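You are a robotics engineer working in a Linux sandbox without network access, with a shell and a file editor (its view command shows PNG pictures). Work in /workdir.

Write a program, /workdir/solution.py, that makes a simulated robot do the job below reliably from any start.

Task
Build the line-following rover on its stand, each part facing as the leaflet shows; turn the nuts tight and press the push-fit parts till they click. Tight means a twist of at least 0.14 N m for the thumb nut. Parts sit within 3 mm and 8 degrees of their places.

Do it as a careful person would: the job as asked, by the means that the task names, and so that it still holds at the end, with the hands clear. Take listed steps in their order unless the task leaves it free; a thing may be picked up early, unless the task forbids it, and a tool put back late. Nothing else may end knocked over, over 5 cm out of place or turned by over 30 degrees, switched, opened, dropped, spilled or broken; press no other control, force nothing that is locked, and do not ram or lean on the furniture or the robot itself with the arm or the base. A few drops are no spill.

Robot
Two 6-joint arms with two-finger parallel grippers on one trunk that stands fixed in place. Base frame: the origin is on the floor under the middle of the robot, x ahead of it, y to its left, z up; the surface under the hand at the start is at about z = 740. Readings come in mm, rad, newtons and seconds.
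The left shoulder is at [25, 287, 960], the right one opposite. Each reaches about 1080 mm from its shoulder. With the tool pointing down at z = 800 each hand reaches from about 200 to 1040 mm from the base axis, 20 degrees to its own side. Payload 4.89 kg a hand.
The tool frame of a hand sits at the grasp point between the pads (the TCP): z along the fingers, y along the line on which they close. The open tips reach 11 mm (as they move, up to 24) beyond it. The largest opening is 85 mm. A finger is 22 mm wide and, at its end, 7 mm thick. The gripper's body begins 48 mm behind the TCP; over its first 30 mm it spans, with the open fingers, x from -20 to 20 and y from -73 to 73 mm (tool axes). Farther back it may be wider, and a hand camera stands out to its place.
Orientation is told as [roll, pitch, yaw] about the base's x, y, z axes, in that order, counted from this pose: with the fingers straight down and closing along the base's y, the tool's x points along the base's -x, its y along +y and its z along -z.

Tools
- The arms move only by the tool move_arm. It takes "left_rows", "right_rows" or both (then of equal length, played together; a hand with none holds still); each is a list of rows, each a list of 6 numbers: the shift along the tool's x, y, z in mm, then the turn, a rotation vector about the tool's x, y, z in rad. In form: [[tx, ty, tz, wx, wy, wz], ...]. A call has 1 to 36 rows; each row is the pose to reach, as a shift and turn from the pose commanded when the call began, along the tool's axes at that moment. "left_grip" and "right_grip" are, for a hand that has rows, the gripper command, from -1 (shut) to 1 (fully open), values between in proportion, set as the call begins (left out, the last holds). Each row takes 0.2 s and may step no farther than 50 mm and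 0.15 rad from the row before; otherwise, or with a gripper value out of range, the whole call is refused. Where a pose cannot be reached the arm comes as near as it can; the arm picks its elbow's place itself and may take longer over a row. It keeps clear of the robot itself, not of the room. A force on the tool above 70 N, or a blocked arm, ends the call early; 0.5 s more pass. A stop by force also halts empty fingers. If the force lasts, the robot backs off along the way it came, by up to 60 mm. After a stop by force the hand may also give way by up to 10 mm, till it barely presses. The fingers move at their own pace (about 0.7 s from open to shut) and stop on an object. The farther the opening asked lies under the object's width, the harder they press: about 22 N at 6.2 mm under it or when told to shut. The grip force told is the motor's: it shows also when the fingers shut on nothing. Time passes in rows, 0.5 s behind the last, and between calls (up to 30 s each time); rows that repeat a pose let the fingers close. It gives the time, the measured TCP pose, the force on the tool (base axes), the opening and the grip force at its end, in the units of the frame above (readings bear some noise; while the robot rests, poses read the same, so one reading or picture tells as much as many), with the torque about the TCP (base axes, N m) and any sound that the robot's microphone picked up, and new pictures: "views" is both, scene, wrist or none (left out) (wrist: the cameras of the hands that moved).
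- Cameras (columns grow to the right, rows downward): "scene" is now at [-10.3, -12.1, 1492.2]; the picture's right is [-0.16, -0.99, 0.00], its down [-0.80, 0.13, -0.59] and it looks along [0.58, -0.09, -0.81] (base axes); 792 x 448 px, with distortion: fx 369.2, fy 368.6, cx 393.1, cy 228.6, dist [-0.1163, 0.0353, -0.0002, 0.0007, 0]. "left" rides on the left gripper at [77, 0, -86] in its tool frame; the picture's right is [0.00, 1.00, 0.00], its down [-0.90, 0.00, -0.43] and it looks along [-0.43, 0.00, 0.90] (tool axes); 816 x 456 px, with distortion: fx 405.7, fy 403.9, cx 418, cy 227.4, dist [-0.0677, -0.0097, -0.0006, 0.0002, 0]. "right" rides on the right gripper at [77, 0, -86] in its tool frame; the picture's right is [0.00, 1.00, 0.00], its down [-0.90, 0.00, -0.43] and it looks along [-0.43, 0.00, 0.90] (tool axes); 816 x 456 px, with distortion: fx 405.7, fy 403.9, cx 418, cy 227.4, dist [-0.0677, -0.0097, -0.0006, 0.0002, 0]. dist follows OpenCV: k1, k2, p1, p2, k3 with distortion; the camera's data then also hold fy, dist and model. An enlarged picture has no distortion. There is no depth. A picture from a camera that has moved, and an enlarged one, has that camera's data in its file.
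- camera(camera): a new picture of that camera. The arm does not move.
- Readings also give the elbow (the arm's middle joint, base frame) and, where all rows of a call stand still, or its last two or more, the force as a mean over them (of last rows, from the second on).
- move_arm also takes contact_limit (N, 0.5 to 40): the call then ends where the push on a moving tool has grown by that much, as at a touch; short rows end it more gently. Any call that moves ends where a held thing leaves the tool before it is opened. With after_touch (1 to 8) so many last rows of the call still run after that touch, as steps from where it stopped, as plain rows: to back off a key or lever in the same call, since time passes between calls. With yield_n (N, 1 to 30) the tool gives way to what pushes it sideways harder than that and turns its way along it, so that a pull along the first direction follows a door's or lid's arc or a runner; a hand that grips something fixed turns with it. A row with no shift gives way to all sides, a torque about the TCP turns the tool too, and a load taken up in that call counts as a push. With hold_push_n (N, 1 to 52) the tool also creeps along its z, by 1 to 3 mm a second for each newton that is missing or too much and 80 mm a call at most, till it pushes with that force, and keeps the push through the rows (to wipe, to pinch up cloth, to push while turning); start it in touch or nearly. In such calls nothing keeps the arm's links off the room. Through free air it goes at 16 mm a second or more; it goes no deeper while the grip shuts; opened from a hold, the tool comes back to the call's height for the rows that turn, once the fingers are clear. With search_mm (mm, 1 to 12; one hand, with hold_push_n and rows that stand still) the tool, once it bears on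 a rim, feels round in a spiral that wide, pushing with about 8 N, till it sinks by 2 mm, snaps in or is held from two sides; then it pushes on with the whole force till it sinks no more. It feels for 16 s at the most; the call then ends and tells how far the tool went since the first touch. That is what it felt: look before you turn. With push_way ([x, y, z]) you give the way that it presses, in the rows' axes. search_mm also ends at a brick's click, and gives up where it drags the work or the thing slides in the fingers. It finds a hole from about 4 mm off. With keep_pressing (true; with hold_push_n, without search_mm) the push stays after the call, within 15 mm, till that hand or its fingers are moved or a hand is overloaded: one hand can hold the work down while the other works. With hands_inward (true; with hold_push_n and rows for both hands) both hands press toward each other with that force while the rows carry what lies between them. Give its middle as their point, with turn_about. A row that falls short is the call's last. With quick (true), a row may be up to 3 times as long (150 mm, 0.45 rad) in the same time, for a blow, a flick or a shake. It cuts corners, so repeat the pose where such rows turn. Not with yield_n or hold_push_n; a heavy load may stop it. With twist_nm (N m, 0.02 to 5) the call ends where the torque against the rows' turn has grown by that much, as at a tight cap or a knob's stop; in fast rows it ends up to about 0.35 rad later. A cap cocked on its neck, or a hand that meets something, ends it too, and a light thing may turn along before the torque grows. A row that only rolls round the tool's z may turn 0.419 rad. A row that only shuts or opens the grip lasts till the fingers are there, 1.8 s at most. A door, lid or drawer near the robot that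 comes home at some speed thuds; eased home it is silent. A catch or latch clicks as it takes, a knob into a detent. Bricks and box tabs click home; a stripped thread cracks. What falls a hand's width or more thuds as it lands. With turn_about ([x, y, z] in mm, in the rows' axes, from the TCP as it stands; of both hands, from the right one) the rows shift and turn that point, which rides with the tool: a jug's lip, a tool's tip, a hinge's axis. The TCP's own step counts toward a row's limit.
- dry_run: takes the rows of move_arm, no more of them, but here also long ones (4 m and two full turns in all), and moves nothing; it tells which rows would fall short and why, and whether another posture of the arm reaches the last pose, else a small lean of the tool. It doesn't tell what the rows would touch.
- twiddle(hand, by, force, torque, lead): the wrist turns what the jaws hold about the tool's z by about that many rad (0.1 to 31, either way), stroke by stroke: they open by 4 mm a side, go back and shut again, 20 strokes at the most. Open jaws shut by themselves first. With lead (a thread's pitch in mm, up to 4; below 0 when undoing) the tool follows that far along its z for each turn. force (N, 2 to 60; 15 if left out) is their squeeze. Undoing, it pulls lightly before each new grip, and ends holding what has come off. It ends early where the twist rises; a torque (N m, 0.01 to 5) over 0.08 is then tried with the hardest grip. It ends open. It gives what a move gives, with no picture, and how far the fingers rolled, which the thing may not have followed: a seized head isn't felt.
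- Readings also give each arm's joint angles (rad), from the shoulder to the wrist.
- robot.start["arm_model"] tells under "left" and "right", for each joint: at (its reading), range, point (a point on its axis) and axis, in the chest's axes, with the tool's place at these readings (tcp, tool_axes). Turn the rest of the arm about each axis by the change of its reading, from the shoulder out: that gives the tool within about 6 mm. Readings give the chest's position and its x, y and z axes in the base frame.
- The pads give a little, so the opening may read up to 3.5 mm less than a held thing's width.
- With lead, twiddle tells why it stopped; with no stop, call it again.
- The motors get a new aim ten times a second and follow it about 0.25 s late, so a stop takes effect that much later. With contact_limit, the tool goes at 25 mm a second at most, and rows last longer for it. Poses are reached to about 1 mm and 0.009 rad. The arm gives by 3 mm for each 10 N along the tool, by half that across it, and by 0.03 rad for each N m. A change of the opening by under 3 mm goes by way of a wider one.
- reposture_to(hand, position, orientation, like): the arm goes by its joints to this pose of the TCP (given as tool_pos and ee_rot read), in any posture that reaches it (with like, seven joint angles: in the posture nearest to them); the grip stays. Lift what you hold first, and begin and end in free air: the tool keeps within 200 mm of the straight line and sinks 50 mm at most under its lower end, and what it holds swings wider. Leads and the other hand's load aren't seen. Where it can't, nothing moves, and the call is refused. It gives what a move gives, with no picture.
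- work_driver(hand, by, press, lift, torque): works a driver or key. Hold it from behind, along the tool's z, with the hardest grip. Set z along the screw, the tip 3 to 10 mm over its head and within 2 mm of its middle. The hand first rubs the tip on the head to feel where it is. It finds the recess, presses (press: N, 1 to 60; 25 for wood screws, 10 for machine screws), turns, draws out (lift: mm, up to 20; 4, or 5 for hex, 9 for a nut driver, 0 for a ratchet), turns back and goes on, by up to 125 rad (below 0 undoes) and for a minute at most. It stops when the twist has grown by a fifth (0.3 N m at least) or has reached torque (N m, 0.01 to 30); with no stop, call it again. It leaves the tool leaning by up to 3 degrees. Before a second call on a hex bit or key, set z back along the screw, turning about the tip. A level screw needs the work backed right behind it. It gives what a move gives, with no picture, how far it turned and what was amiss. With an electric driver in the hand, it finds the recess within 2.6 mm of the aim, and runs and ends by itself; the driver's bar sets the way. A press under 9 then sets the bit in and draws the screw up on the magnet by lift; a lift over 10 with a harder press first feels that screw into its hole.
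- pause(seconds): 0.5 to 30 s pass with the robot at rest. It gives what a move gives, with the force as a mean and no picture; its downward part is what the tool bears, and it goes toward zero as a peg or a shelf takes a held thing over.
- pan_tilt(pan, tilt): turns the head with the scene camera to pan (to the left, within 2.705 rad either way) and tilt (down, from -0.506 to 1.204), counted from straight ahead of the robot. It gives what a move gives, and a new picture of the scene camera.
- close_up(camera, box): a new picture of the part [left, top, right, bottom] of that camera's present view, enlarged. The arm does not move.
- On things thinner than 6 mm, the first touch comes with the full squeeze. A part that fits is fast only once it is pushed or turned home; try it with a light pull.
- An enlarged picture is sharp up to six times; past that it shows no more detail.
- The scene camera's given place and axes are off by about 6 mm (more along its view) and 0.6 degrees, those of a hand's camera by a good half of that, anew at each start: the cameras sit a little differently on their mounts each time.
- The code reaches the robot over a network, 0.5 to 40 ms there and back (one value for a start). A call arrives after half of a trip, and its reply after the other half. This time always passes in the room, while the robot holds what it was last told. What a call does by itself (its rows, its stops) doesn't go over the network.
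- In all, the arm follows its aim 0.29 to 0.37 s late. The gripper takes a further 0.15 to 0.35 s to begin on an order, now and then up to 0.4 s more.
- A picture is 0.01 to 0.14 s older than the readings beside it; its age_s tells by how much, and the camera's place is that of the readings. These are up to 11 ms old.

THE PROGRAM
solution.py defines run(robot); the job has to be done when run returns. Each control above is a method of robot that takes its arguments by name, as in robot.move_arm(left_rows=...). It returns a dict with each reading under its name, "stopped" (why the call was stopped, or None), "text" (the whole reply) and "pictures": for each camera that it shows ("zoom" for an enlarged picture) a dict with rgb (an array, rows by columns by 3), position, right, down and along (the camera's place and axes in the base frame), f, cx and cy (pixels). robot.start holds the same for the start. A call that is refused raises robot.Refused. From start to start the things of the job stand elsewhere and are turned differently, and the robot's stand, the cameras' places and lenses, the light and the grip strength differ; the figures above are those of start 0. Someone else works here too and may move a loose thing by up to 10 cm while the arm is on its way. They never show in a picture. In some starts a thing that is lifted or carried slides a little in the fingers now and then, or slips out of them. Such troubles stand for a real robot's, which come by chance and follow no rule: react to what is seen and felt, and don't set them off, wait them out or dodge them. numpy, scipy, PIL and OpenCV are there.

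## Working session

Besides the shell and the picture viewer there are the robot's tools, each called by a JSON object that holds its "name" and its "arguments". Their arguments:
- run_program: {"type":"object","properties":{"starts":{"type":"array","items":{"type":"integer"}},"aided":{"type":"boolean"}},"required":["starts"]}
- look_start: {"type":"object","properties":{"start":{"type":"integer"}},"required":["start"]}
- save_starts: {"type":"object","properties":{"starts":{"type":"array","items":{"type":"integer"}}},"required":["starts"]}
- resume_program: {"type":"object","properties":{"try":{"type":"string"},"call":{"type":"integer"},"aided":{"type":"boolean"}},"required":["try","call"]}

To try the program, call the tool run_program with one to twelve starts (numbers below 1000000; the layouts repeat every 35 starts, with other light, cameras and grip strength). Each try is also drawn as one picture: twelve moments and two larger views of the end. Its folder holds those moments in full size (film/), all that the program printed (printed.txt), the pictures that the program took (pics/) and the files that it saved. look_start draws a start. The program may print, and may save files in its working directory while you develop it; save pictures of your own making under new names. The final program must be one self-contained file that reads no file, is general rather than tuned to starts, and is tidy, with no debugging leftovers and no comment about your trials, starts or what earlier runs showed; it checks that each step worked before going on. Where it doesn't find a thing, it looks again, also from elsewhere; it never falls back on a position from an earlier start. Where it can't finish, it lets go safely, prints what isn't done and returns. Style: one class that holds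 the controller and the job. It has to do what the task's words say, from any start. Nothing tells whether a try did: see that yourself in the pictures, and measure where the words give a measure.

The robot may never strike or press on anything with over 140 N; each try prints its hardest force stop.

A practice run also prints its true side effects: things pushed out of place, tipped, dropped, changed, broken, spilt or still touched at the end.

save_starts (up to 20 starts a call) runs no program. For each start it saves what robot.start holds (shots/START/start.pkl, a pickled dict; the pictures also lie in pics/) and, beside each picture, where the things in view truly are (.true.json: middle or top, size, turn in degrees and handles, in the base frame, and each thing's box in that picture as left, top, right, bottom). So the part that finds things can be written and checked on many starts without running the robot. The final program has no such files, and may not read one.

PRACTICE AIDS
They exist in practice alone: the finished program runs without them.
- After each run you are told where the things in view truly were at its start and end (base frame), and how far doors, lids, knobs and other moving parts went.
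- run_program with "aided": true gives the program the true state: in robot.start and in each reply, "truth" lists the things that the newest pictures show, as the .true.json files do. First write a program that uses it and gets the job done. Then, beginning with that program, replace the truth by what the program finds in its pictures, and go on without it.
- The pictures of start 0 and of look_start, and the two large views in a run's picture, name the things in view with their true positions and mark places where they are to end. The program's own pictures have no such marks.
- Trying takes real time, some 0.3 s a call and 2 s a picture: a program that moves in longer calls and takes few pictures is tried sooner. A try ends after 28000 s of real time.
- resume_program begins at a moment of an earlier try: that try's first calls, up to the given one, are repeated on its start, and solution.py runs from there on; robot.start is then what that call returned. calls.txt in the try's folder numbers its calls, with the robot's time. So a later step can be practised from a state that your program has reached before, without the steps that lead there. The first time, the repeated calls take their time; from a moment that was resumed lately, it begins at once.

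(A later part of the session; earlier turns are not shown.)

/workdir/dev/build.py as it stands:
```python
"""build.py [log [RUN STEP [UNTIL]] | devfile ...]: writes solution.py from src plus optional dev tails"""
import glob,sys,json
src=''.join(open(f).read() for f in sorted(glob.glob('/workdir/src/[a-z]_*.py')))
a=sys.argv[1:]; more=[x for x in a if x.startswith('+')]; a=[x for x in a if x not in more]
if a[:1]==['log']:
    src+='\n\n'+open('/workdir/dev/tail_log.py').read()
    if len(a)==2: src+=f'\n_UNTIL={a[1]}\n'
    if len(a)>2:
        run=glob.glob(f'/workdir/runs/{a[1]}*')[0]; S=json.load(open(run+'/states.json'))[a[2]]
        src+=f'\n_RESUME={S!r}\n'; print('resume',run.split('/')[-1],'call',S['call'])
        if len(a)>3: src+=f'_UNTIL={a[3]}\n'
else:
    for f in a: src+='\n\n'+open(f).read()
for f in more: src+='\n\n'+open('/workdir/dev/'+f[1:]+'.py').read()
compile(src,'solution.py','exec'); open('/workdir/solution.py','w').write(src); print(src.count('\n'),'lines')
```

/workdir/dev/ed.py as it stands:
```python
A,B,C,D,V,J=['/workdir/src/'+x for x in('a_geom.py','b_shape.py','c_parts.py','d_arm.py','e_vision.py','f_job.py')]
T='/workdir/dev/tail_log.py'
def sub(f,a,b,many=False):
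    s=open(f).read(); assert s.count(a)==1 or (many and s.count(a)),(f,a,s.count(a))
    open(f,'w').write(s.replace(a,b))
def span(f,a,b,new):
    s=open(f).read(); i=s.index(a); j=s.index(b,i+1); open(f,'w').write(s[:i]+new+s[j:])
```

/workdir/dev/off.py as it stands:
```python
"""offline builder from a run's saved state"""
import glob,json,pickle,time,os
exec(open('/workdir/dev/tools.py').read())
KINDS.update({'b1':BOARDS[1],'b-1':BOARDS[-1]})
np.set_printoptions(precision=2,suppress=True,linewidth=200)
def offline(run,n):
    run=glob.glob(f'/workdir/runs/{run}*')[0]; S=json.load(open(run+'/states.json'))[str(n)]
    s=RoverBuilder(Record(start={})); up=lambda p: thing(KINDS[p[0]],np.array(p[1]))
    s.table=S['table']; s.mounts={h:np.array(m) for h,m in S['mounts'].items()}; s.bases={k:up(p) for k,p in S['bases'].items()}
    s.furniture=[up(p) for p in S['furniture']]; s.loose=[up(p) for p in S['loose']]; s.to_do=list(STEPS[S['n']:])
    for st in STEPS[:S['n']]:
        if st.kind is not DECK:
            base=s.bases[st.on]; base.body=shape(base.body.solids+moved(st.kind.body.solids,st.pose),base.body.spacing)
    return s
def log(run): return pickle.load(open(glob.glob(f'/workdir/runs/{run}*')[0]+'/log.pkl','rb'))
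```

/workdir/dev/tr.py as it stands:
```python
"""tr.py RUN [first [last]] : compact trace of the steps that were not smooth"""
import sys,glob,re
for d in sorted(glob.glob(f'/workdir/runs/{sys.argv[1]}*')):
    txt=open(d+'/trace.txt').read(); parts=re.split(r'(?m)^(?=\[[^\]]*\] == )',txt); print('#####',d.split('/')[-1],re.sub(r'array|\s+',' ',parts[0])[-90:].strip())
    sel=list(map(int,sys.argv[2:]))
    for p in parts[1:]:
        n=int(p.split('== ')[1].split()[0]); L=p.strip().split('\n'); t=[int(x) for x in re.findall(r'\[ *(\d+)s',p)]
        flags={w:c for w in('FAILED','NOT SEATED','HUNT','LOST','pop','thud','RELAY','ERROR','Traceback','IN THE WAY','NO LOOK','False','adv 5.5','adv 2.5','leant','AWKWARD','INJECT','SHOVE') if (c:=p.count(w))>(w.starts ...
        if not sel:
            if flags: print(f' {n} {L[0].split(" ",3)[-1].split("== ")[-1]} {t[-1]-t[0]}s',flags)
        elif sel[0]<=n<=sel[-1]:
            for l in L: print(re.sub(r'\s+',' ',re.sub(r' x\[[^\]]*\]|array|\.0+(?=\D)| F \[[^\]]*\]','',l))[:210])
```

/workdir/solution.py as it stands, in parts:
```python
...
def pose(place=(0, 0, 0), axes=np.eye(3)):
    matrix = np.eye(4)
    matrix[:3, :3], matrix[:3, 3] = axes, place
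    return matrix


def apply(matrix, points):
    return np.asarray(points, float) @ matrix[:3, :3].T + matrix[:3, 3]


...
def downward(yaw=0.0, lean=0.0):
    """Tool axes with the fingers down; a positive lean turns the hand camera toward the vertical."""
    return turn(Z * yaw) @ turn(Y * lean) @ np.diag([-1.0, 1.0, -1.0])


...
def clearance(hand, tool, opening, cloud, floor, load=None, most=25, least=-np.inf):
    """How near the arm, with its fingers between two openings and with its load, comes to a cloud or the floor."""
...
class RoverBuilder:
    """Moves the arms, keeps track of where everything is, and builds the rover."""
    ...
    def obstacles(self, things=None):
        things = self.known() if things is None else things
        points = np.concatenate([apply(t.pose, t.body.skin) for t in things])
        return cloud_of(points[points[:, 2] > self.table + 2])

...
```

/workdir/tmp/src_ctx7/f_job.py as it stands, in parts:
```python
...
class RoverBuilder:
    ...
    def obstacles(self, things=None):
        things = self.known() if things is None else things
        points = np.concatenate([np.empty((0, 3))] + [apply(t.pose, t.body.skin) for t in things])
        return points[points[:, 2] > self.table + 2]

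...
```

{"name": "run_program", "arguments": {"starts": [15,19,13,16,6,10,18,0,3,12], "aided": true}}

```text
start 15: the program ran to its end; ended at 0 s after 0 calls; force stops 0; side effects: none; picture: runs/024_start15/film.png
truly, at the start (base frame, mm): long spacer middle [734.0, 254.0, 763.0], turned -34.0 degrees; long spacer middle [860.0, 225.0, 755.0], turned -56.0 degrees; long spacer middle [975.0, 201.0, 755.0], turned 52.0 degrees; long spacer middle [834.0, 75.0, 746.0], turned -80.0 degrees; top deck middle [1012.0, 89.0, 755.0], turned -175.0 degrees; gear motor middle [569.0, -11.0, 751.0], turned -44.0 degrees; rover wheel middle [762.0, 82.0, 776.0], turned -180.0 degrees; line sensor middle [620.0, 299.0, 758.0], turned 47.0 degrees; gear motor middle [745.0, -161.0, 755.0], turned 102.0 degrees; rover wheel middle [740.0, -215.0, 776.0], turned -177.0 degrees; line sensor middle [682.0, -473.0, 750.0], turned 166.0 degrees; battery cell middle [536.0, 151.0, 749.0], turned 47.0 degrees; battery cell middle [658.0, 289.0, 757.0], turned -173.0 degrees; thumb nut middle [734.0, -486.0, 746.0], turned 173.0 degrees; thumb nut middle [760.0, -418.0, 754.0], turned -17.0 degrees; thumb nut middle [842.0, -406.0, 746.0], turned -11.0 degrees
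truly, at the end (base frame, mm): long spacer middle [734.0, 254.0, 763.0], turned -34.0 degrees; long spacer middle [860.0, 225.0, 755.0], turned -56.0 degrees; long spacer middle [975.0, 201.0, 755.0], turned 52.0 degrees; long spacer middle [834.0, 75.0, 746.0], turned -80.0 degrees; top deck middle [1012.0, 89.0, 755.0], turned -175.0 degrees; gear motor middle [569.0, -11.0, 751.0], turned -44.0 degrees; rover wheel middle [762.0, 82.0, 776.0], turned -180.0 degrees; line sensor middle [620.0, 299.0, 758.0], turned 47.0 degrees; gear motor middle [745.0, -161.0, 755.0], turned 102.0 degrees; rover wheel middle [740.0, -215.0, 776.0], turned -177.0 degrees; line sensor middle [682.0, -473.0, 750.0], turned 166.0 degrees; battery cell middle [536.0, 151.0, 749.0], turned 47.0 degrees; battery cell middle [658.0, 289.0, 757.0], turned -173.0 degrees; thumb nut middle [734.0, -486.0, 746.0], turned 173.0 degrees; thumb nut middle [760.0, -418.0, 754.0], turned -17.0 degrees; thumb nut middle [842.0, -406.0, 746.0], turned -11.0 degrees
Traceback (most recent call last):
  File "solution.py", line 2036, in run
    try: b.build()
         ~~~~~~~^^
  File "solution.py", line 1889, in build
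    self.survey()
    ~~~~~~~~~~~^^
  File "solution.py", line 1916, in g
    t=time.process_time(); r=f(self,*a,**k); _CPU[name]=_CPU.get(name,0)+time.process_time()-t
                             ~^^^^^^^^^^^^^
  File "solution.py", line 1340, in survey
    self.park(hand)
    ~~~~~~~~~^^^^^^
  File "solution.py", line 1110, in park
    if gap(self.tool(hand), goal)[0] > 20 and not self.travel(hand, goal, OPEN):
                                                  ~~~~~~~~~~~^^^^^^^^^^^^^^^^^^
  File "solution.py", line 2050, in _travel
    try: return _travel0(s,hand,goal,opening)
                ~~~~~~~~^^^^^^^^^^^^^^^^^^^^^
  File "solution.py", line 1916, in g
    t=time.process_time(); r=f(self,*a,**k); _CPU[name]=_CPU.get(name,0)+time.process_time()-t
                             ~^^^^^^^^^^^^^
  File "solution.py", line 1081, in travel
    start, cloud = self.tool(hand), self.obstacles()
                                    ~~~~~~~~~~~~~~^^
  File "solution.py", line 1139, in obstacles
    points = np.concatenate([apply(t.pose, t.body.skin) for t in things])
ValueError: need at least one array to concatenate
real 0 s; {'Traceback': 1}

start 19: the program ran to its end; ended at 0 s after 0 calls; force stops 0; side effects: none; picture: runs/024_start19/film.png
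truly, at the start (base frame, mm): long spacer middle [628.0, 340.0, 763.0], turned -149.0 degrees; long spacer middle [863.0, 303.0, 755.0], turned -102.0 degrees; long spacer middle [689.0, 306.0, 763.0], turned -4.0 degrees; long spacer middle [703.0, 202.0, 763.0], turned 178.0 degrees; top deck middle [954.0, 269.0, 755.0], turned 71.0 degrees; gear motor middle [618.0, 152.0, 759.0], turned 164.0 degrees; rover wheel middle [756.0, 144.0, 776.0], turned -177.0 degrees; line sensor middle [589.0, 62.0, 750.0], turned 47.0 degrees; gear motor middle [581.0, -23.0, 751.0], turned 11.0 degrees; rover wheel middle [740.0, -165.0, 776.0], turned -175.0 degrees; line sensor middle [668.0, -376.0, 758.0], turned 16.0 degrees; battery cell middle [706.0, 83.0, 749.0], turned 111.0 degrees; battery cell middle [544.0, 335.0, 749.0], turned -26.0 degrees; thumb nut middle [576.0, -224.0, 754.0], turned 53.0 degrees; thumb nut middle [828.0, -103.0, 746.0], turned 42.0 degrees; thumb nut middle [657.0, -114.0, 746.0], turned 179.0 degrees
truly, at the end (base frame, mm): long spacer middle [628.0, 340.0, 763.0], turned -149.0 degrees; long spacer middle [863.0, 303.0, 755.0], turned -102.0 degrees; long spacer middle [689.0, 306.0, 763.0], turned -4.0 degrees; long spacer middle [703.0, 202.0, 763.0], turned 178.0 degrees; top deck middle [954.0, 269.0, 755.0], turned 71.0 degrees; gear motor middle [618.0, 152.0, 759.0], turned 164.0 degrees; rover wheel middle [756.0, 144.0, 776.0], turned -177.0 degrees; line sensor middle [589.0, 62.0, 750.0], turned 47.0 degrees; gear motor middle [581.0, -23.0, 751.0], turned 11.0 degrees; rover wheel middle [740.0, -165.0, 776.0], turned -175.0 degrees; line sensor middle [668.0, -376.0, 758.0], turned 16.0 degrees; battery cell middle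 [706.0, 83.0, 749.0], turned 111.0 degrees; battery cell middle [544.0, 335.0, 749.0], turned -26.0 degrees; thumb nut middle [576.0, -224.0, 754.0], turned 53.0 degrees; thumb nut middle [828.0, -103.0, 746.0], turned 42.0 degrees; thumb nut middle [657.0, -114.0, 746.0], turned 179.0 degrees
Traceback (most recent call last):
  File "solution.py", line 2036, in run
    try: b.build()
         ~~~~~~~^^
  File "solution.py", line 1889, in build
    self.survey()
    ~~~~~~~~~~~^^
  File "solution.py", line 1916, in g
    t=time.process_time(); r=f(self,*a,**k); _CPU[name]=_CPU.get(name,0)+time.process_time()-t
                             ~^^^^^^^^^^^^^
  File "solution.py", line 1340, in survey
    self.park(hand)
    ~~~~~~~~~^^^^^^
  File "solution.py", line 1110, in park
    if gap(self.tool(hand), goal)[0] > 20 and not self.travel(hand, goal, OPEN):
                                                  ~~~~~~~~~~~^^^^^^^^^^^^^^^^^^
  File "solution.py", line 2050, in _travel
    try: return _travel0(s,hand,goal,opening)
                ~~~~~~~~^^^^^^^^^^^^^^^^^^^^^
  File "solution.py", line 1916, in g
    t=time.process_time(); r=f(self,*a,**k); _CPU[name]=_CPU.get(name,0)+time.process_time()-t
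                             ~^^^^^^^^^^^^^
  File "solution.py", line 1081, in travel
    start, cloud = self.tool(hand), self.obstacles()
                                    ~~~~~~~~~~~~~~^^
  File "solution.py", line 1139, in obstacles
    points = np.concatenate([apply(t.pose, t.body.skin) for t in things])
ValueError: need at least one array to concatenate
real 0 s; {'Traceback': 1}

start 13: the program ran to its end; ended at 0 s after 0 calls; force stops 0; side effects: none; picture: runs/024_start13/film.png
truly, at the start (base frame, mm): long spacer middle [933.0, 318.0, 755.0], turned -79.0 degrees; long spacer middle [751.0, 343.0, 763.0], turned -96.0 degrees; long spacer middle [529.0, 218.0, 755.0], turned -108.0 degrees; long spacer middle [809.0, 222.0, 746.0], turned 86.0 degrees; top deck middle [876.0, 198.0, 760.0], turned -90.0 degrees; gear motor middle [578.0, 0.0, 751.0], turned 48.0 degrees; rover wheel middle [738.0, 160.0, 776.0], turned -175.0 degrees; line sensor middle [810.0, 285.0, 747.0], turned -77.0 degrees; gear motor middle [575.0, -313.0, 755.0], turned 85.0 degrees; rover wheel middle [758.0, -173.0, 776.0], turned -177.0 degrees; line sensor middle [867.0, -335.0, 750.0], turned -20.0 degrees; battery cell middle [981.0, 195.0, 749.0], turned 36.0 degrees; battery cell middle [638.0, 193.0, 757.0], turned -148.0 degrees; thumb nut middle [859.0, -247.0, 746.0], turned -53.0 degrees; thumb nut middle [815.0, -264.0, 754.0], turned -116.0 degrees; thumb nut middle [864.0, -186.0, 746.0], turned 92.0 degrees
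truly, at the end (base frame, mm): long spacer middle [933.0, 318.0, 755.0], turned -79.0 degrees; long spacer middle [751.0, 343.0, 763.0], turned -96.0 degrees; long spacer middle [529.0, 218.0, 755.0], turned -108.0 degrees; long spacer middle [809.0, 222.0, 746.0], turned 86.0 degrees; top deck middle [876.0, 198.0, 760.0], turned -90.0 degrees; gear motor middle [578.0, 0.0, 751.0], turned 48.0 degrees; rover wheel middle [738.0, 160.0, 776.0], turned -175.0 degrees; line sensor middle [810.0, 285.0, 747.0], turned -77.0 degrees; gear motor middle [575.0, -313.0, 755.0], turned 85.0 degrees; rover wheel middle [758.0, -173.0, 776.0], turned -177.0 degrees; line sensor middle [867.0, -335.0, 750.0], turned -20.0 degrees; battery cell middle [981.0, 195.0, 749.0], turned 36.0 degrees; battery cell middle [638.0, 193.0, 757.0], turned -148.0 degrees; thumb nut middle [859.0, -247.0, 746.0], turned -53.0 degrees; thumb nut middle [815.0, -264.0, 754.0], turned -116.0 degrees; thumb nut middle [864.0, -186.0, 746.0], turned 92.0 degrees
Traceback (most recent call last):
  File "solution.py", line 2036, in run
    try: b.build()
         ~~~~~~~^^
  File "solution.py", line 1889, in build
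    self.survey()
    ~~~~~~~~~~~^^
  File "solution.py", line 1916, in g
    t=time.process_time(); r=f(self,*a,**k); _CPU[name]=_CPU.get(name,0)+time.process_time()-t
                             ~^^^^^^^^^^^^^
  File "solution.py", line 1340, in survey
    self.park(hand)
    ~~~~~~~~~^^^^^^
  File "solution.py", line 1110, in park
    if gap(self.tool(hand), goal)[0] > 20 and not self.travel(hand, goal, OPEN):
                                                  ~~~~~~~~~~~^^^^^^^^^^^^^^^^^^
  File "solution.py", line 2050, in _travel
    try: return _travel0(s,hand,goal,opening)
                ~~~~~~~~^^^^^^^^^^^^^^^^^^^^^
  File "solution.py", line 1916, in g
    t=time.process_time(); r=f(self,*a,**k); _CPU[name]=_CPU.get(name,0)+time.process_time()-t
                             ~^^^^^^^^^^^^^
  File "solution.py", line 1081, in travel
    start, cloud = self.tool(hand), self.obstacles()
                                    ~~~~~~~~~~~~~~^^
  File "solution.py", line 1139, in obstacles
    points = np.concatenate([apply(t.pose, t.body.skin) for t in things])
ValueError: need at least one array to concatenate
real 0 s; {'Traceback': 1}

start 16: the program ran to its end; ended at 0 s after 0 calls; force stops 0; side effects: none; picture: runs/024_start16/film.png
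truly, at the start (base frame, mm): long spacer middle [594.0, 214.0, 763.0], turned 138.0 degrees; long spacer middle [758.0, 239.0, 763.0], turned -24.0 degrees; long spacer middle [797.0, 94.0, 746.0], turned -91.0 degrees; long spacer middle [536.0, 141.0, 755.0], turned 111.0 degrees; top deck middle [928.0, 259.0, 755.0], turned 35.0 degrees; gear motor middle [700.0, 192.0, 759.0], turned -21.0 degrees; rover wheel middle [727.0, 93.0, 776.0], turned -180.0 degrees; line sensor middle [817.0, 242.0, 750.0], turned -85.0 degrees; gear motor middle [732.0, -462.0, 755.0], turned 161.0 degrees; rover wheel middle [740.0, -215.0, 776.0], turned -178.0 degrees; line sensor middle [702.0, -269.0, 758.0], turned 178.0 degrees; battery cell middle [584.0, -46.0, 749.0], turned -153.0 degrees; battery cell middle [576.0, 279.0, 757.0], turned -9.0 degrees; thumb nut middle [851.0, -229.0, 746.0], turned -11.0 degrees; thumb nut middle [860.0, -170.0, 746.0], turned -93.0 degrees; thumb nut middle [864.0, -357.0, 746.0], turned 115.0 degrees
truly, at the end (base frame, mm): long spacer middle [594.0, 214.0, 763.0], turned 138.0 degrees; long spacer middle [758.0, 239.0, 763.0], turned -24.0 degrees; long spacer middle [797.0, 94.0, 746.0], turned -91.0 degrees; long spacer middle [536.0, 141.0, 755.0], turned 111.0 degrees; top deck middle [928.0, 259.0, 755.0], turned 35.0 degrees; gear motor middle [700.0, 192.0, 759.0], turned -21.0 degrees; rover wheel middle [727.0, 93.0, 776.0], turned -180.0 degrees; line sensor middle [817.0, 242.0, 750.0], turned -85.0 degrees; gear motor middle [732.0, -462.0, 755.0], turned 161.0 degrees; rover wheel middle [740.0, -215.0, 776.0], turned -178.0 degrees; line sensor middle [702.0, -269.0, 758.0], turned 178.0 degrees; battery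 cell middle [584.0, -46.0, 749.0], turned -153.0 degrees; battery cell middle [576.0, 279.0, 757.0], turned -9.0 degrees; thumb nut middle [851.0, -229.0, 746.0], turned -11.0 degrees; thumb nut middle [860.0, -170.0, 746.0], turned -93.0 degrees; thumb nut middle [864.0, -357.0, 746.0], turned 115.0 degrees
Traceback (most recent call last):
  File "solution.py", line 2036, in run
    try: b.build()
         ~~~~~~~^^
  File "solution.py", line 1889, in build
    self.survey()
    ~~~~~~~~~~~^^
  File "solution.py", line 1916, in g
    t=time.process_time(); r=f(self,*a,**k); _CPU[name]=_CPU.get(name,0)+time.process_time()-t
                             ~^^^^^^^^^^^^^
  File "solution.py", line 1340, in survey
    self.park(hand)
    ~~~~~~~~~^^^^^^
  File "solution.py", line 1110, in park
    if gap(self.tool(hand), goal)[0] > 20 and not self.travel(hand, goal, OPEN):
                                                  ~~~~~~~~~~~^^^^^^^^^^^^^^^^^^
  File "solution.py", line 2050, in _travel
    try: return _travel0(s,hand,goal,opening)
                ~~~~~~~~^^^^^^^^^^^^^^^^^^^^^
  File "solution.py", line 1916, in g
    t=time.process_time(); r=f(self,*a,**k); _CPU[name]=_CPU.get(name,0)+time.process_time()-t
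                             ~^^^^^^^^^^^^^
  File "solution.py", line 1081, in travel
    start, cloud = self.tool(hand), self.obstacles()
                                    ~~~~~~~~~~~~~~^^
  File "solution.py", line 1139, in obstacles
    points = np.concatenate([apply(t.pose, t.body.skin) for t in things])
ValueError: need at least one array to concatenate
real 0 s; {'Traceback': 1}

start 6: the program ran to its end; ended at 0 s after 0 calls; force stops 0; side effects: none; picture: runs/024_start6/film.png
truly, at the start (base frame, mm): long spacer middle [582.0, 40.0, 755.0], turned -30.0 degrees; long spacer middle [724.0, 80.0, 755.0], turned -56.0 degrees; long spacer middle [410.0, 250.0, 746.0], turned 89.0 degrees; long spacer middle [843.0, 217.0, 755.0], turned -78.0 degrees; top deck middle [727.0, 163.0, 760.0], turned -172.0 degrees; gear motor middle [441.0, 158.0, 759.0], turned -18.0 degrees; rover wheel middle [590.0, 95.0, 776.0], turned -177.0 degrees; line sensor middle [784.0, 268.0, 750.0], turned -43.0 degrees; gear motor middle [425.0, -145.0, 755.0], turned 58.0 degrees; rover wheel middle [575.0, -209.0, 776.0], turned -176.0 degrees; line sensor middle [510.0, -458.0, 747.0], turned -55.0 degrees; battery cell middle [509.0, 298.0, 757.0], turned 58.0 degrees; battery cell middle [447.0, 69.0, 757.0], turned 15.0 degrees; thumb nut middle [671.0, -356.0, 746.0], turned 93.0 degrees; thumb nut middle [528.0, -319.0, 754.0], turned -132.0 degrees; thumb nut middle [729.0, -451.0, 746.0], turned -44.0 degrees
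truly, at the end (base frame, mm): long spacer middle [582.0, 40.0, 755.0], turned -30.0 degrees; long spacer middle [724.0, 80.0, 755.0], turned -56.0 degrees; long spacer middle [410.0, 250.0, 746.0], turned 89.0 degrees; long spacer middle [843.0, 217.0, 755.0], turned -78.0 degrees; top deck middle [727.0, 163.0, 760.0], turned -172.0 degrees; gear motor middle [441.0, 158.0, 759.0], turned -18.0 degrees; rover wheel middle [590.0, 95.0, 776.0], turned -177.0 degrees; line sensor middle [784.0, 268.0, 750.0], turned -43.0 degrees; gear motor middle [425.0, -145.0, 755.0], turned 58.0 degrees; rover wheel middle [575.0, -209.0, 776.0], turned -176.0 degrees; line sensor middle [510.0, -458.0, 747.0], turned -55.0 degrees; battery cell middle [509.0, 298.0, 757.0], turned 58.0 degrees; battery cell middle [447.0, 69.0, 757.0], turned 15.0 degrees; thumb nut middle [671.0, -356.0, 746.0], turned 93.0 degrees; thumb nut middle [528.0, -319.0, 754.0], turned -132.0 degrees; thumb nut middle [729.0, -451.0, 746.0], turned -44.0 degrees
Traceback (most recent call last):
  File "solution.py", line 2036, in run
    try: b.build()
         ~~~~~~~^^
  File "solution.py", line 1889, in build
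    self.survey()
    ~~~~~~~~~~~^^
  File "solution.py", line 1916, in g
    t=time.process_time(); r=f(self,*a,**k); _CPU[name]=_CPU.get(name,0)+time.process_time()-t
                             ~^^^^^^^^^^^^^
  File "solution.py", line 1340, in survey
    self.park(hand)
    ~~~~~~~~~^^^^^^
  File "solution.py", line 1110, in park
    if gap(self.tool(hand), goal)[0] > 20 and not self.travel(hand, goal, OPEN):
                                                  ~~~~~~~~~~~^^^^^^^^^^^^^^^^^^
  File "solution.py", line 2050, in _travel
    try: return _travel0(s,hand,goal,opening)
                ~~~~~~~~^^^^^^^^^^^^^^^^^^^^^
  File "solution.py", line 1916, in g
    t=time.process_time(); r=f(self,*a,**k); _CPU[name]=_CPU.get(name,0)+time.process_time()-t
                             ~^^^^^^^^^^^^^
  File "solution.py", line 1081, in travel
    start, cloud = self.tool(hand), self.obstacles()
                                    ~~~~~~~~~~~~~~^^
  File "solution.py", line 1139, in obstacles
    points = np.concatenate([apply(t.pose, t.body.skin) for t in things])
ValueError: need at least one array to concatenate
real 0 s; {'Traceback': 1}

start 10: the program ran to its end; ended at 0 s after 0 calls; force stops 0; side effects: none; picture: runs/024_start10/film.png
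truly, at the start (base frame, mm): long spacer middle [757.0, 106.0, 755.0], turned -150.0 degrees; long spacer middle [451.0, 74.0, 755.0], turned -50.0 degrees; long spacer middle [458.0, 275.0, 755.0], turned -149.0 degrees; long spacer middle [573.0, 337.0, 763.0], turned 116.0 degrees; top deck middle [772.0, 202.0, 760.0], turned 93.0 degrees; gear motor middle [903.0, 254.0, 751.0], turned 83.0 degrees; rover wheel middle [640.0, 145.0, 776.0], turned -177.0 degrees; line sensor middle [438.0, 144.0, 750.0], turned -94.0 degrees; gear motor middle [559.0, -448.0, 751.0], turned 133.0 degrees; rover wheel middle [640.0, -165.0, 776.0], turned -174.0 degrees; line sensor middle [476.0, -424.0, 750.0], turned -16.0 degrees; battery cell middle [484.0, 347.0, 757.0], turned -153.0 degrees; battery cell middle [643.0, 326.0, 757.0], turned 60.0 degrees; thumb nut middle [512.0, -227.0, 754.0], turned 68.0 degrees; thumb nut middle [733.0, -432.0, 746.0], turned 116.0 degrees; thumb nut middle [463.0, -228.0, 751.0], turned 91.0 degrees
truly, at the end (base frame, mm): long spacer middle [757.0, 106.0, 755.0], turned -150.0 degrees; long spacer middle [451.0, 74.0, 755.0], turned -50.0 degrees; long spacer middle [458.0, 275.0, 755.0], turned -149.0 degrees; long spacer middle [573.0, 337.0, 763.0], turned 116.0 degrees; top deck middle [772.0, 202.0, 760.0], turned 93.0 degrees; gear motor middle [903.0, 254.0, 751.0], turned 83.0 degrees; rover wheel middle [640.0, 145.0, 776.0], turned -177.0 degrees; line sensor middle [438.0, 144.0, 750.0], turned -94.0 degrees; gear motor middle [559.0, -448.0, 751.0], turned 133.0 degrees; rover wheel middle [640.0, -165.0, 776.0], turned -174.0 degrees; line sensor middle [476.0, -424.0, 750.0], turned -16.0 degrees; battery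 cell middle [484.0, 347.0, 757.0], turned -153.0 degrees; battery cell middle [643.0, 326.0, 757.0], turned 60.0 degrees; thumb nut middle [512.0, -227.0, 754.0], turned 68.0 degrees; thumb nut middle [733.0, -432.0, 746.0], turned 116.0 degrees; thumb nut middle [463.0, -228.0, 751.0], turned 91.0 degrees
Traceback (most recent call last):
  File "solution.py", line 2036, in run
    try: b.build()
         ~~~~~~~^^
  File "solution.py", line 1889, in build
    self.survey()
    ~~~~~~~~~~~^^
  File "solution.py", line 1916, in g
    t=time.process_time(); r=f(self,*a,**k); _CPU[name]=_CPU.get(name,0)+time.process_time()-t
                             ~^^^^^^^^^^^^^
  File "solution.py", line 1340, in survey
    self.park(hand)
    ~~~~~~~~~^^^^^^
  File "solution.py", line 1110, in park
    if gap(self.tool(hand), goal)[0] > 20 and not self.travel(hand, goal, OPEN):
                                                  ~~~~~~~~~~~^^^^^^^^^^^^^^^^^^
  File "solution.py", line 2050, in _travel
    try: return _travel0(s,hand,goal,opening)
                ~~~~~~~~^^^^^^^^^^^^^^^^^^^^^
  File "solution.py", line 1916, in g
    t=time.process_time(); r=f(self,*a,**k); _CPU[name]=_CPU.get(name,0)+time.process_time()-t
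                             ~^^^^^^^^^^^^^
  File "solution.py", line 1081, in travel
    start, cloud = self.tool(hand), self.obstacles()
                                    ~~~~~~~~~~~~~~^^
  File "solution.py", line 1139, in obstacles
    points = np.concatenate([apply(t.pose, t.body.skin) for t in things])
ValueError: need at least one array to concatenate
real 0 s; {'Traceback': 1}

start 18: the program ran to its end; ended at 0 s after 0 calls; force stops 0; side effects: none; picture: runs/024_start18/film.png
truly, at the start (base frame, mm): long spacer middle [739.0, 399.0, 763.0], turned -156.0 degrees; long spacer middle [553.0, 292.0, 763.0], turned 28.0 degrees; long spacer middle [777.0, 317.0, 755.0], turned 71.0 degrees; long spacer middle [505.0, 306.0, 746.0], turned -88.0 degrees; top deck middle [984.0, 247.0, 756.0], turned 174.0 degrees; gear motor middle [523.0, 246.0, 759.0], turned -90.0 degrees; rover wheel middle [685.0, 223.0, 776.0], turned -177.0 degrees; line sensor middle [806.0, 436.0, 750.0], turned -44.0 degrees; gear motor middle [520.0, -285.0, 758.0], turned 146.0 degrees; rover wheel middle [690.0, -65.0, 776.0], turned -178.0 degrees; line sensor middle [816.0, -102.0, 750.0], turned 17.0 degrees; battery cell middle [593.0, 424.0, 757.0], turned -28.0 degrees; battery cell middle [525.0, 120.0, 749.0], turned -160.0 degrees; thumb nut middle [617.0, -145.0, 754.0], turned -36.0 degrees; thumb nut middle [662.0, -119.0, 754.0], turned -170.0 degrees; thumb nut middle [781.0, -275.0, 746.0], turned 99.0 degrees
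truly, at the end (base frame, mm): long spacer middle [739.0, 399.0, 763.0], turned -156.0 degrees; long spacer middle [553.0, 292.0, 763.0], turned 28.0 degrees; long spacer middle [777.0, 317.0, 755.0], turned 71.0 degrees; long spacer middle [505.0, 306.0, 746.0], turned -88.0 degrees; top deck middle [984.0, 247.0, 756.0], turned 174.0 degrees; gear motor middle [523.0, 246.0, 759.0], turned -90.0 degrees; rover wheel middle [685.0, 223.0, 776.0], turned -177.0 degrees; line sensor middle [806.0, 436.0, 750.0], turned -44.0 degrees; gear motor middle [520.0, -285.0, 758.0], turned 146.0 degrees; rover wheel middle [690.0, -65.0, 776.0], turned -178.0 degrees; line sensor middle [816.0, -102.0, 750.0], turned 17.0 degrees; battery cell middle [593.0, 424.0, 757.0], turned -28.0 degrees; battery cell middle [525.0, 120.0, 749.0], turned -160.0 degrees; thumb nut middle [617.0, -145.0, 754.0], turned -36.0 degrees; thumb nut middle [662.0, -119.0, 754.0], turned -170.0 degrees; thumb nut middle [781.0, -275.0, 746.0], turned 99.0 degrees
Traceback (most recent call last):
  File "solution.py", line 2036, in run
    try: b.build()
         ~~~~~~~^^
  File "solution.py", line 1889, in build
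    self.survey()
    ~~~~~~~~~~~^^
  File "solution.py", line 1916, in g
    t=time.process_time(); r=f(self,*a,**k); _CPU[name]=_CPU.get(name,0)+time.process_time()-t
                             ~^^^^^^^^^^^^^
  File "solution.py", line 1340, in survey
    self.park(hand)
    ~~~~~~~~~^^^^^^
  File "solution.py", line 1110, in park
    if gap(self.tool(hand), goal)[0] > 20 and not self.travel(hand, goal, OPEN):
                                                  ~~~~~~~~~~~^^^^^^^^^^^^^^^^^^
  File "solution.py", line 2050, in _travel
    try: return _travel0(s,hand,goal,opening)
                ~~~~~~~~^^^^^^^^^^^^^^^^^^^^^
  File "solution.py", line 1916, in g
    t=time.process_time(); r=f(self,*a,**k); _CPU[name]=_CPU.get(name,0)+time.process_time()-t
                             ~^^^^^^^^^^^^^
  File "solution.py", line 1081, in travel
    start, cloud = self.tool(hand), self.obstacles()
                                    ~~~~~~~~~~~~~~^^
  File "solution.py", line 1139, in obstacles
    points = np.concatenate([apply(t.pose, t.body.skin) for t in things])
ValueError: need at least one array to concatenate
real 0 s; {'Traceback': 1}

start 0: the program ran to its end; ended at 0 s after 0 calls; force stops 0; side effects: none; picture: runs/024_start0/film.png
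truly, at the start (base frame, mm): long spacer middle [440.0, 47.0, 755.0], turned -31.0 degrees; long spacer middle [716.0, 307.0, 755.0], turned 11.0 degrees; long spacer middle [451.0, 333.0, 763.0], turned 57.0 degrees; long spacer middle [437.0, 86.0, 755.0], turned 141.0 degrees; top deck middle [841.0, 284.0, 755.0], turned -81.0 degrees; gear motor middle [400.0, 141.0, 750.0], turned -52.0 degrees; rover wheel middle [590.0, 145.0, 776.0], turned -174.0 degrees; line sensor middle [436.0, 295.0, 758.0], turned -158.0 degrees; gear motor middle [495.0, -305.0, 759.0], turned -179.0 degrees; rover wheel middle [590.0, -165.0, 776.0], turned -175.0 degrees; line sensor middle [397.0, -91.0, 750.0], turned -79.0 degrees; battery cell middle [644.0, 245.0, 757.0], turned 152.0 degrees; battery cell middle [426.0, 0.0, 749.0], turned -65.0 degrees; thumb nut middle [669.0, -150.0, 746.0], turned -95.0 degrees; thumb nut middle [555.0, -357.0, 754.0], turned 36.0 degrees; thumb nut middle [677.0, -315.0, 746.0], turned -126.0 degrees
truly, at the end (base frame, mm): long spacer middle [440.0, 47.0, 755.0], turned -31.0 degrees; long spacer middle [716.0, 307.0, 755.0], turned 11.0 degrees; long spacer middle [451.0, 333.0, 763.0], turned 57.0 degrees; long spacer middle [437.0, 86.0, 755.0], turned 141.0 degrees; top deck middle [841.0, 284.0, 755.0], turned -81.0 degrees; gear motor middle [400.0, 141.0, 750.0], turned -52.0 degrees; rover wheel middle [590.0, 145.0, 776.0], turned -174.0 degrees; line sensor middle [436.0, 295.0, 758.0], turned -158.0 degrees; gear motor middle [495.0, -305.0, 759.0], turned -179.0 degrees; rover wheel middle [590.0, -165.0, 776.0], turned -175.0 degrees; line sensor middle [397.0, -91.0, 750.0], turned -79.0 degrees; battery cell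 middle [644.0, 245.0, 757.0], turned 152.0 degrees; battery cell middle [426.0, 0.0, 749.0], turned -65.0 degrees; thumb nut middle [669.0, -150.0, 746.0], turned -95.0 degrees; thumb nut middle [555.0, -357.0, 754.0], turned 36.0 degrees; thumb nut middle [677.0, -315.0, 746.0], turned -126.0 degrees
Traceback (most recent call last):
  File "solution.py", line 2036, in run
    try: b.build()
         ~~~~~~~^^
  File "solution.py", line 1889, in build
    self.survey()
    ~~~~~~~~~~~^^
  File "solution.py", line 1916, in g
    t=time.process_time(); r=f(self,*a,**k); _CPU[name]=_CPU.get(name,0)+time.process_time()-t
                             ~^^^^^^^^^^^^^
  File "solution.py", line 1340, in survey
    self.park(hand)
    ~~~~~~~~~^^^^^^
  File "solution.py", line 1110, in park
    if gap(self.tool(hand), goal)[0] > 20 and not self.travel(hand, goal, OPEN):
                                                  ~~~~~~~~~~~^^^^^^^^^^^^^^^^^^
  File "solution.py", line 2050, in _travel
    try: return _travel0(s,hand,goal,opening)
                ~~~~~~~~^^^^^^^^^^^^^^^^^^^^^
  File "solution.py", line 1916, in g
    t=time.process_time(); r=f(self,*a,**k); _CPU[name]=_CPU.get(name,0)+time.process_time()-t
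                             ~^^^^^^^^^^^^^
  File "solution.py", line 1081, in travel
    start, cloud = self.tool(hand), self.obstacles()
                                    ~~~~~~~~~~~~~~^^
  File "solution.py", line 1139, in obstacles
    points = np.concatenate([apply(t.pose, t.body.skin) for t in things])
ValueError: need at least one array to concatenate
real 0 s; {'Traceback': 1}

start 3: the program ran to its end; ended at 0 s after 0 calls; force stops 0; side effects: none; picture: runs/024_start3/film.png
truly, at the start (base frame, mm): long spacer middle [840.0, 514.0, 755.0], turned -66.0 degrees; long spacer middle [586.0, 173.0, 755.0], turned -90.0 degrees; long spacer middle [566.0, 506.0, 755.0], turned 109.0 degrees; long spacer middle [577.0, 306.0, 763.0], turned 3.0 degrees; top deck middle [998.0, 359.0, 755.0], turned 43.0 degrees; gear motor middle [560.0, 129.0, 751.0], turned 103.0 degrees; rover wheel middle [740.0, 295.0, 776.0], turned -178.0 degrees; line sensor middle [889.0, 518.0, 750.0], turned -20.0 degrees; gear motor middle [562.0, -95.0, 757.0], turned -69.0 degrees; rover wheel middle [740.0, -15.0, 776.0], turned -175.0 degrees; line sensor middle [843.0, -213.0, 750.0], turned -27.0 degrees; battery cell middle [869.0, 351.0, 749.0], turned 143.0 degrees; battery cell middle [585.0, 448.0, 757.0], turned 15.0 degrees; thumb nut middle [548.0, -177.0, 746.0], turned -9.0 degrees; thumb nut middle [833.0, 16.0, 746.0], turned -108.0 degrees; thumb nut middle [590.0, 13.0, 754.0], turned 83.0 degrees
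truly, at the end (base frame, mm): long spacer middle [840.0, 514.0, 755.0], turned -66.0 degrees; long spacer middle [586.0, 173.0, 755.0], turned -90.0 degrees; long spacer middle [566.0, 506.0, 755.0], turned 109.0 degrees; long spacer middle [577.0, 306.0, 763.0], turned 3.0 degrees; top deck middle [998.0, 359.0, 755.0], turned 43.0 degrees; gear motor middle [560.0, 129.0, 751.0], turned 103.0 degrees; rover wheel middle [740.0, 295.0, 776.0], turned -178.0 degrees; line sensor middle [889.0, 518.0, 750.0], turned -20.0 degrees; gear motor middle [562.0, -95.0, 757.0], turned -69.0 degrees; rover wheel middle [740.0, -15.0, 776.0], turned -175.0 degrees; line sensor middle [843.0, -213.0, 750.0], turned -27.0 degrees; battery cell middle [869.0, 351.0, 749.0], turned 143.0 degrees; battery cell middle [585.0, 448.0, 757.0], turned 15.0 degrees; thumb nut middle [548.0, -177.0, 746.0], turned -9.0 degrees; thumb nut middle [833.0, 16.0, 746.0], turned -108.0 degrees; thumb nut middle [590.0, 13.0, 754.0], turned 83.0 degrees
Traceback (most recent call last):
  File "solution.py", line 2036, in run
    try: b.build()
         ~~~~~~~^^
  File "solution.py", line 1889, in build
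    self.survey()
    ~~~~~~~~~~~^^
  File "solution.py", line 1916, in g
    t=time.process_time(); r=f(self,*a,**k); _CPU[name]=_CPU.get(name,0)+time.process_time()-t
                             ~^^^^^^^^^^^^^
  File "solution.py", line 1340, in survey
    self.park(hand)
    ~~~~~~~~~^^^^^^
  File "solution.py", line 1110, in park
    if gap(self.tool(hand), goal)[0] > 20 and not self.travel(hand, goal, OPEN):
                                                  ~~~~~~~~~~~^^^^^^^^^^^^^^^^^^
  File "solution.py", line 2050, in _travel
    try: return _travel0(s,hand,goal,opening)
                ~~~~~~~~^^^^^^^^^^^^^^^^^^^^^
  File "solution.py", line 1916, in g
    t=time.process_time(); r=f(self,*a,**k); _CPU[name]=_CPU.get(name,0)+time.process_time()-t
                             ~^^^^^^^^^^^^^
  File "solution.py", line 1081, in travel
    start, cloud = self.tool(hand), self.obstacles()
                                    ~~~~~~~~~~~~~~^^
  File "solution.py", line 1139, in obstacles
    points = np.concatenate([apply(t.pose, t.body.skin) for t in things])
ValueError: need at least one array to concatenate
real 0 s; {'Traceback': 1}

start 12: the program ran to its end; ended at 0 s after 0 calls; force stops 0; side effects: none; picture: runs/024_start12/film.png
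truly, at the start (base frame, mm): long spacer middle [454.0, 447.0, 755.0], turned 69.0 degrees; long spacer middle [442.0, 340.0, 755.0], turned 82.0 degrees; long spacer middle [692.0, 437.0, 763.0], turned -17.0 degrees; long spacer middle [767.0, 382.0, 755.0], turned 125.0 degrees; top deck middle [881.0, 261.0, 758.0], turned -165.0 degrees; gear motor middle [759.0, 443.0, 751.0], turned -108.0 degrees; rover wheel middle [653.0, 238.0, 776.0], turned -175.0 degrees; line sensor middle [496.0, 107.0, 750.0], turned -26.0 degrees; gear motor middle [474.0, 5.0, 751.0], turned 80.0 degrees; rover wheel middle [640.0, -65.0, 776.0], turned -175.0 degrees; line sensor middle [761.0, -255.0, 750.0], turned 29.0 degrees; battery cell middle [504.0, 464.0, 755.0], turned -2.0 degrees; battery cell middle [500.0, 272.0, 757.0], turned -29.0 degrees; thumb nut middle [523.0, -101.0, 754.0], turned -64.0 degrees; thumb nut middle [629.0, 1.0, 746.0], turned -55.0 degrees; thumb nut middle [457.0, -284.0, 746.0], turned -66.0 degrees
truly, at the end (base frame, mm): long spacer middle [454.0, 447.0, 755.0], turned 69.0 degrees; long spacer middle [442.0, 340.0, 755.0], turned 82.0 degrees; long spacer middle [692.0, 437.0, 763.0], turned -17.0 degrees; long spacer middle [767.0, 382.0, 755.0], turned 125.0 degrees; top deck middle [881.0, 261.0, 758.0], turned -165.0 degrees; gear motor middle [759.0, 443.0, 751.0], turned -108.0 degrees; rover wheel middle [653.0, 238.0, 776.0], turned -175.0 degrees; line sensor middle [496.0, 107.0, 750.0], turned -26.0 degrees; gear motor middle [474.0, 5.0, 751.0], turned 80.0 degrees; rover wheel middle [640.0, -65.0, 776.0], turned -175.0 degrees; line sensor middle [761.0, -255.0, 750.0], turned 29.0 degrees; battery cell middle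 [504.0, 464.0, 755.0], turned -2.0 degrees; battery cell middle [500.0, 272.0, 757.0], turned -29.0 degrees; thumb nut middle [523.0, -101.0, 754.0], turned -64.0 degrees; thumb nut middle [629.0, 1.0, 746.0], turned -55.0 degrees; thumb nut middle [457.0, -284.0, 746.0], turned -66.0 degrees
Traceback (most recent call last):
  File "solution.py", line 2036, in run
    try: b.build()
         ~~~~~~~^^
  File "solution.py", line 1889, in build
    self.survey()
    ~~~~~~~~~~~^^
  File "solution.py", line 1916, in g
    t=time.process_time(); r=f(self,*a,**k); _CPU[name]=_CPU.get(name,0)+time.process_time()-t
                             ~^^^^^^^^^^^^^
  File "solution.py", line 1340, in survey
    self.park(hand)
    ~~~~~~~~~^^^^^^
  File "solution.py", line 1110, in park
    if gap(self.tool(hand), goal)[0] > 20 and not self.travel(hand, goal, OPEN):
                                                  ~~~~~~~~~~~^^^^^^^^^^^^^^^^^^
  File "solution.py", line 2050, in _travel
    try: return _travel0(s,hand,goal,opening)
                ~~~~~~~~^^^^^^^^^^^^^^^^^^^^^
  File "solution.py", line 1916, in g
    t=time.process_time(); r=f(self,*a,**k); _CPU[name]=_CPU.get(name,0)+time.process_time()-t
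                             ~^^^^^^^^^^^^^
  File "solution.py", line 1081, in travel
    start, cloud = self.tool(hand), self.obstacles()
                                    ~~~~~~~~~~~~~~^^
  File "solution.py", line 1139, in obstacles
    points = np.concatenate([apply(t.pose, t.body.skin) for t in things])
ValueError: need at least one array to concatenate
real 0 s; {'Traceback': 1}
```

```bash
cd /workdir && python - <<'E'
exec(open('/workdir/dev/ed.py').read())
sub(J,"np.concatenate([apply(t.pose, t.body.skin) for t in things])","np.concatenate([np.empty((0, 3))] + [apply(t.pose, t.body.skin) for t in things])")
E
python - <<'E'
exec(open('/workdir/dev/off.py').read())
s=RoverBuilder(Record(start={})); c=s.obstacles(); print(clearance('left',pose((500,300,1000),downward()),(0,85),c,740))
E
python dev/build.py log 2 +inject && echo "_P=1" >> solution.py; python -m pyflakes solution.py 2>&1 | head
```

```text
25
2071 lines
python3.13: No module named pyflakes
```

{"name": "run_program", "arguments": {"starts": [8], "aided": true}}

```text
start 8: the program ran to its end; ended at 501 s after 216 calls; force stops 0; side effects: none; picture: runs/025_start8/film.png
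truly, at the start (base frame, mm): long spacer middle [692.0, -121.0, 755.0], turned -25.0 degrees; long spacer middle [886.0, 220.0, 755.0], turned -98.0 degrees; long spacer middle [654.0, 164.0, 755.0], turned -30.0 degrees; long spacer middle [878.0, 184.0, 755.0], turned -19.0 degrees; top deck middle [787.0, 152.0, 760.0], turned 178.0 degrees; gear motor middle [426.0, 292.0, 759.0], turned 32.0 degrees; rover wheel middle [582.0, 142.0, 776.0], turned -174.0 degrees; line sensor middle [511.0, 340.0, 758.0], turned -133.0 degrees; gear motor middle [560.0, -318.0, 759.0], turned -45.0 degrees; rover wheel middle [566.0, -160.0, 776.0], turned -177.0 degrees; line sensor middle [520.0, -223.0, 758.0], turned -25.0 degrees; battery cell middle [643.0, 310.0, 754.0], turned -106.0 degrees; battery cell middle [440.0, 76.0, 754.0], turned -155.0 degrees; thumb nut middle [435.0, -60.0, 746.0], turned -152.0 degrees; thumb nut middle [643.0, -107.0, 746.0], turned -24.0 degrees; thumb nut middle [751.0, -171.0, 746.0], turned -154.0 degrees
truly, at the end (base frame, mm): long spacer middle [692.0, -121.0, 755.0], turned -25.0 degrees; long spacer middle [886.0, 220.0, 755.0], turned -98.0 degrees; long spacer middle [654.0, 164.0, 755.0], turned -30.0 degrees; long spacer middle [878.0, 184.0, 755.0], turned -19.0 degrees; top deck middle [787.0, 152.0, 760.0], turned 178.0 degrees; gear motor middle [652.0, 33.0, 783.0], turned -91.0 degrees; rover wheel middle [582.0, 142.0, 776.0], turned -173.0 degrees; line sensor middle [511.0, 340.0, 758.0], turned -133.0 degrees; gear motor middle [653.0, -53.0, 783.0], turned -90.0 degrees; rover wheel middle [566.0, -160.0, 776.0], turned 179.0 degrees; line sensor middle [520.0, -223.0, 758.0], turned -25.0 degrees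; battery cell middle [643.0, 310.0, 754.0], turned -106.0 degrees; battery cell middle [440.0, 76.0, 754.0], turned -155.0 degrees; thumb nut middle [435.0, -60.0, 746.0], turned -152.0 degrees; thumb nut middle [644.0, -107.0, 746.0], turned -22.0 degrees; thumb nut middle [751.0, -171.0, 746.0], turned -154.0 degrees
Not done: wheel, wheel, cell, cell, line sensor, line sensor, spacer, spacer, spacer, spacer, deck, thumb nut, thumb nut, thumb nut, thumb nut, controller, sonar, mast
real 504 s; {'FAILED': 2, 'HUNT': 2, 'LOST': 2, 'RELAY': 2, 'PROD': 1, 'INJECT': 2}
```

```bash
cd /workdir && python dev/tr.py 025 0 1 | cut -c1-200; grep -h mem runs/025*/trace.txt; python dev/build.py log +inject
```

```text
##### 025_start8 .22, -0.12])), ('right',  ([-0.4 , 0.56, -1.47, 0.44, -0.03, -0.11]))] missing {} weak []
[ 184s c71] == 0 red motor
[ 207s c76] locate red motor True [425.7 291.8 758.8] z[-0.01 0.01 1. ] moved [0.92 0.02] views [30, 31] share 0.61 TRUE gear motor d[0 0 0] tilt 0
[ 209s c76] plan left w 21.6 open 34.6 cost 0 take z [ 0.01 -0.01 -1. ] goal [644.7 32.8 805.5] z[ 0. -0. -1.] spare 75
[ 222s c82] take w 20.8 [-0.5 0. 0.56 -0.28 0.1 -0.12] view 32
[ 231s c86] INJECT red motor [652.8 32.7 797. ] z[-0. -0. 1.] rel [68. 43. 25.]
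[ 234s c88] TRAVEL FAILED left [644.2 32.9 819. ] z[ 0. -0. -1.] from [644.3 32.8 849.2] z[ 0. -0. -1.]
[ 235s c89] LOST red motor [652.4 32.7 826.6] z[-0. -0. 1.]
[ 270s c97] HUNT red motor [652.39 32.69 826.58] missing 0 [('[652. 33.3 784.5] z[-0. 0.02 1. ]', np.float64(0.55), 'TRUE gear motor d[ 0 0 -1] tilt 0')]
[ 291s c102] locate red motor True [652.1 33.4 784.8] z[-0. 0.03 1. ] moved [0.34 0.01] views [36, 37] share 0.62 TRUE gear motor d[ 0 0 -1] tilt 0
[ 292s c102] PROD red motor ('left', '[651.9 33.3 818.6] z[ 0. -0. -1.]') share 0.63
[ 303s c109] adv 22 [ 1.5 1.6 14. ] 0.5:1!touch 0.6:3 -0.4:3!snap -0.4:3 -0:0 [ 0.8 0.2 -0. ] w 0.0
[ 312s c116] seated view 39 [ 0.13 0.23 0.36 0.05 -0.22 -1.07] share 0.6 owed 0 base [ 0.04 -0.18 -0.44 -0.04 -0.07 -0.06]
[ 312s c116] mem 339
[ 312s c116] == 1 blue motor
[ 328s c123] locate blue motor True [ 560.3 -318.1 759. ] z[ 0.01 -0.01 1. ] moved [0.39 0.02] views [40, 41] share 0.69 TRUE gear motor d[0 0 0] tilt 0
[ 330s c123] plan right w 21.6 open 34.6 cost 0 take z [-0.01 0.01 -1. ] goal [644.3 -52.9 805.3] z[ 0. -0. -1.] spare 193
[ 343s c130] take w 20.7 [ 0.49 0. 0.01 -0. -0. 0.13] view 42
[ 350s c133] INJECT blue motor [650.6 -53.4 827.2] z[-0. 0.01 1. ] rel [ 66. -43. 56.]
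[ 353s c135] TRAVEL FAILED right [644.8 -52.9 818.3] z[ 0. -0. -1.] from [643.6 -54.6 878.7] z[ 0.01 -0.01 -1. ]
[ 354s c136] LOST blue motor [650.8 -54.8 856.7] z[-0.01 0.01 1. ]
[ 373s c144] HUNT blue motor [650.77 -54.84 856.66] missing 0 [('[ 615.7 -126.1 766.3] z[-0.93 0. 0.36]', np.float64(0.56), 'TRUE gear motor d[0 0 0] tilt 70')]
[ 385s c149] locate blue motor True [ 615.9 -126.1 765.6] z[-0.94 -0.01 0.35] moved [0.77 0.02] views [46, 47] share 0.63 TRUE gear motor d[0 0 0] tilt 70
[ 385s c149] plan NONE
[ 385s c149] plan NONE
[ 386s c149] RELAY right w 22 open 35 cost 1.4 take z [-0.34 0.21 -0.92] goal [ 685.5 -333.2 787.9] z[-0.33 0.15 -0.93] spare 230
[ 396s c156] take w 22.2 [-0.17 0. -0.22 -0.18 0.14 0.14] view 48
[ 404s c159] . {'contact_limit': 3} d [ 32.7 -364.9 -34.4] w 22.2 ['touch']
[ 407s c161] put down blue motor [ 682.3 -330.6 762.1] z[-0.41 -0.91 -0. ]
[ 429s c169] locate blue motor True [ 682. -330.6 761.4] z[-0.41 -0.91 -0. ] moved [0.84 0.04] views [49, 50, 51] share 0.68 TRUE gear motor d[0 1 0] tilt 90
[ 429s c169] plan NONE
[ 429s c169] plan NONE
[ 429s c169] RELAY right w 55.6 open 62.6 cost 2.2 take z [ 0.57 0.52 -0.63] goal [ 748. -362. 773.1] z[ 0.71 -0. -0.71] spare 60
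[ 443s c179] take w 54.9 [ 0.5 0. 0.16 0.11 -0.02 -0.06] view 52
[ 454s c183] . {'contact_limit': 3} d [ 748.3 -361.3 770.3] w 54.9 ['touch']
[ 456s c185] put down blue motor [ 766.9 -361.3 751. ] z[0. 0. 1.]
[ 466s c190] locate blue motor True [ 767.4 -361.7 750.9] z[-0. -0. 1.] moved [0.72 0.01] views [53, 54] share 0.66 TRUE gear motor d[0 0 0] tilt 0
[ 467s c190] plan right w 21.6 open 34.6 cost 0 take z [ 0. 0. -1.] goal [644.3 -52.9 805.3] z[ 0. -0. -1.] spare 219
[ 478s c198] take w 20.8 [ 0.01 0. 0.32 -0.24 -0.14 -0.08] view 55
[ 490s c203] aim held [ 0.59 -0.14 -0.85 0.22 0.46 -0.06] base [ 0.35 0.04 0.25 0.05 -0.09 0.57] view 56
[ 496s c209] adv 5.5 [ 0.2 -0.1 7.2] 1.7:1!touch [ 0.8 -0.3 1.7] w 20.8
[ 497s c210] adv 22 [ 0.8 -0.3 1.7] 0.5:-1!snap!touch [0.3 0.1 0.5] w 20.8
[ 501s c214] seated view 57 [ 0.04 0.14 0.1 0.47 0.68 -0.49] share 0.64 owed 0 base [ 0.44 -0.32 0.31 -0.06 0.02 0.02]
[ 504s c216] cpu {'travel': 4, 'look': 7, 'go_and_look': 11, 'calibrate': 12, 'sweep': 3, 'find_furniture': 3, 'find_parts': 90, 'survey': 92, 'locate': 23, 'plan_seating': 5, 'hunt': 22, 'do': 56}
[ 312s c116] mem 339
2069 lines
```

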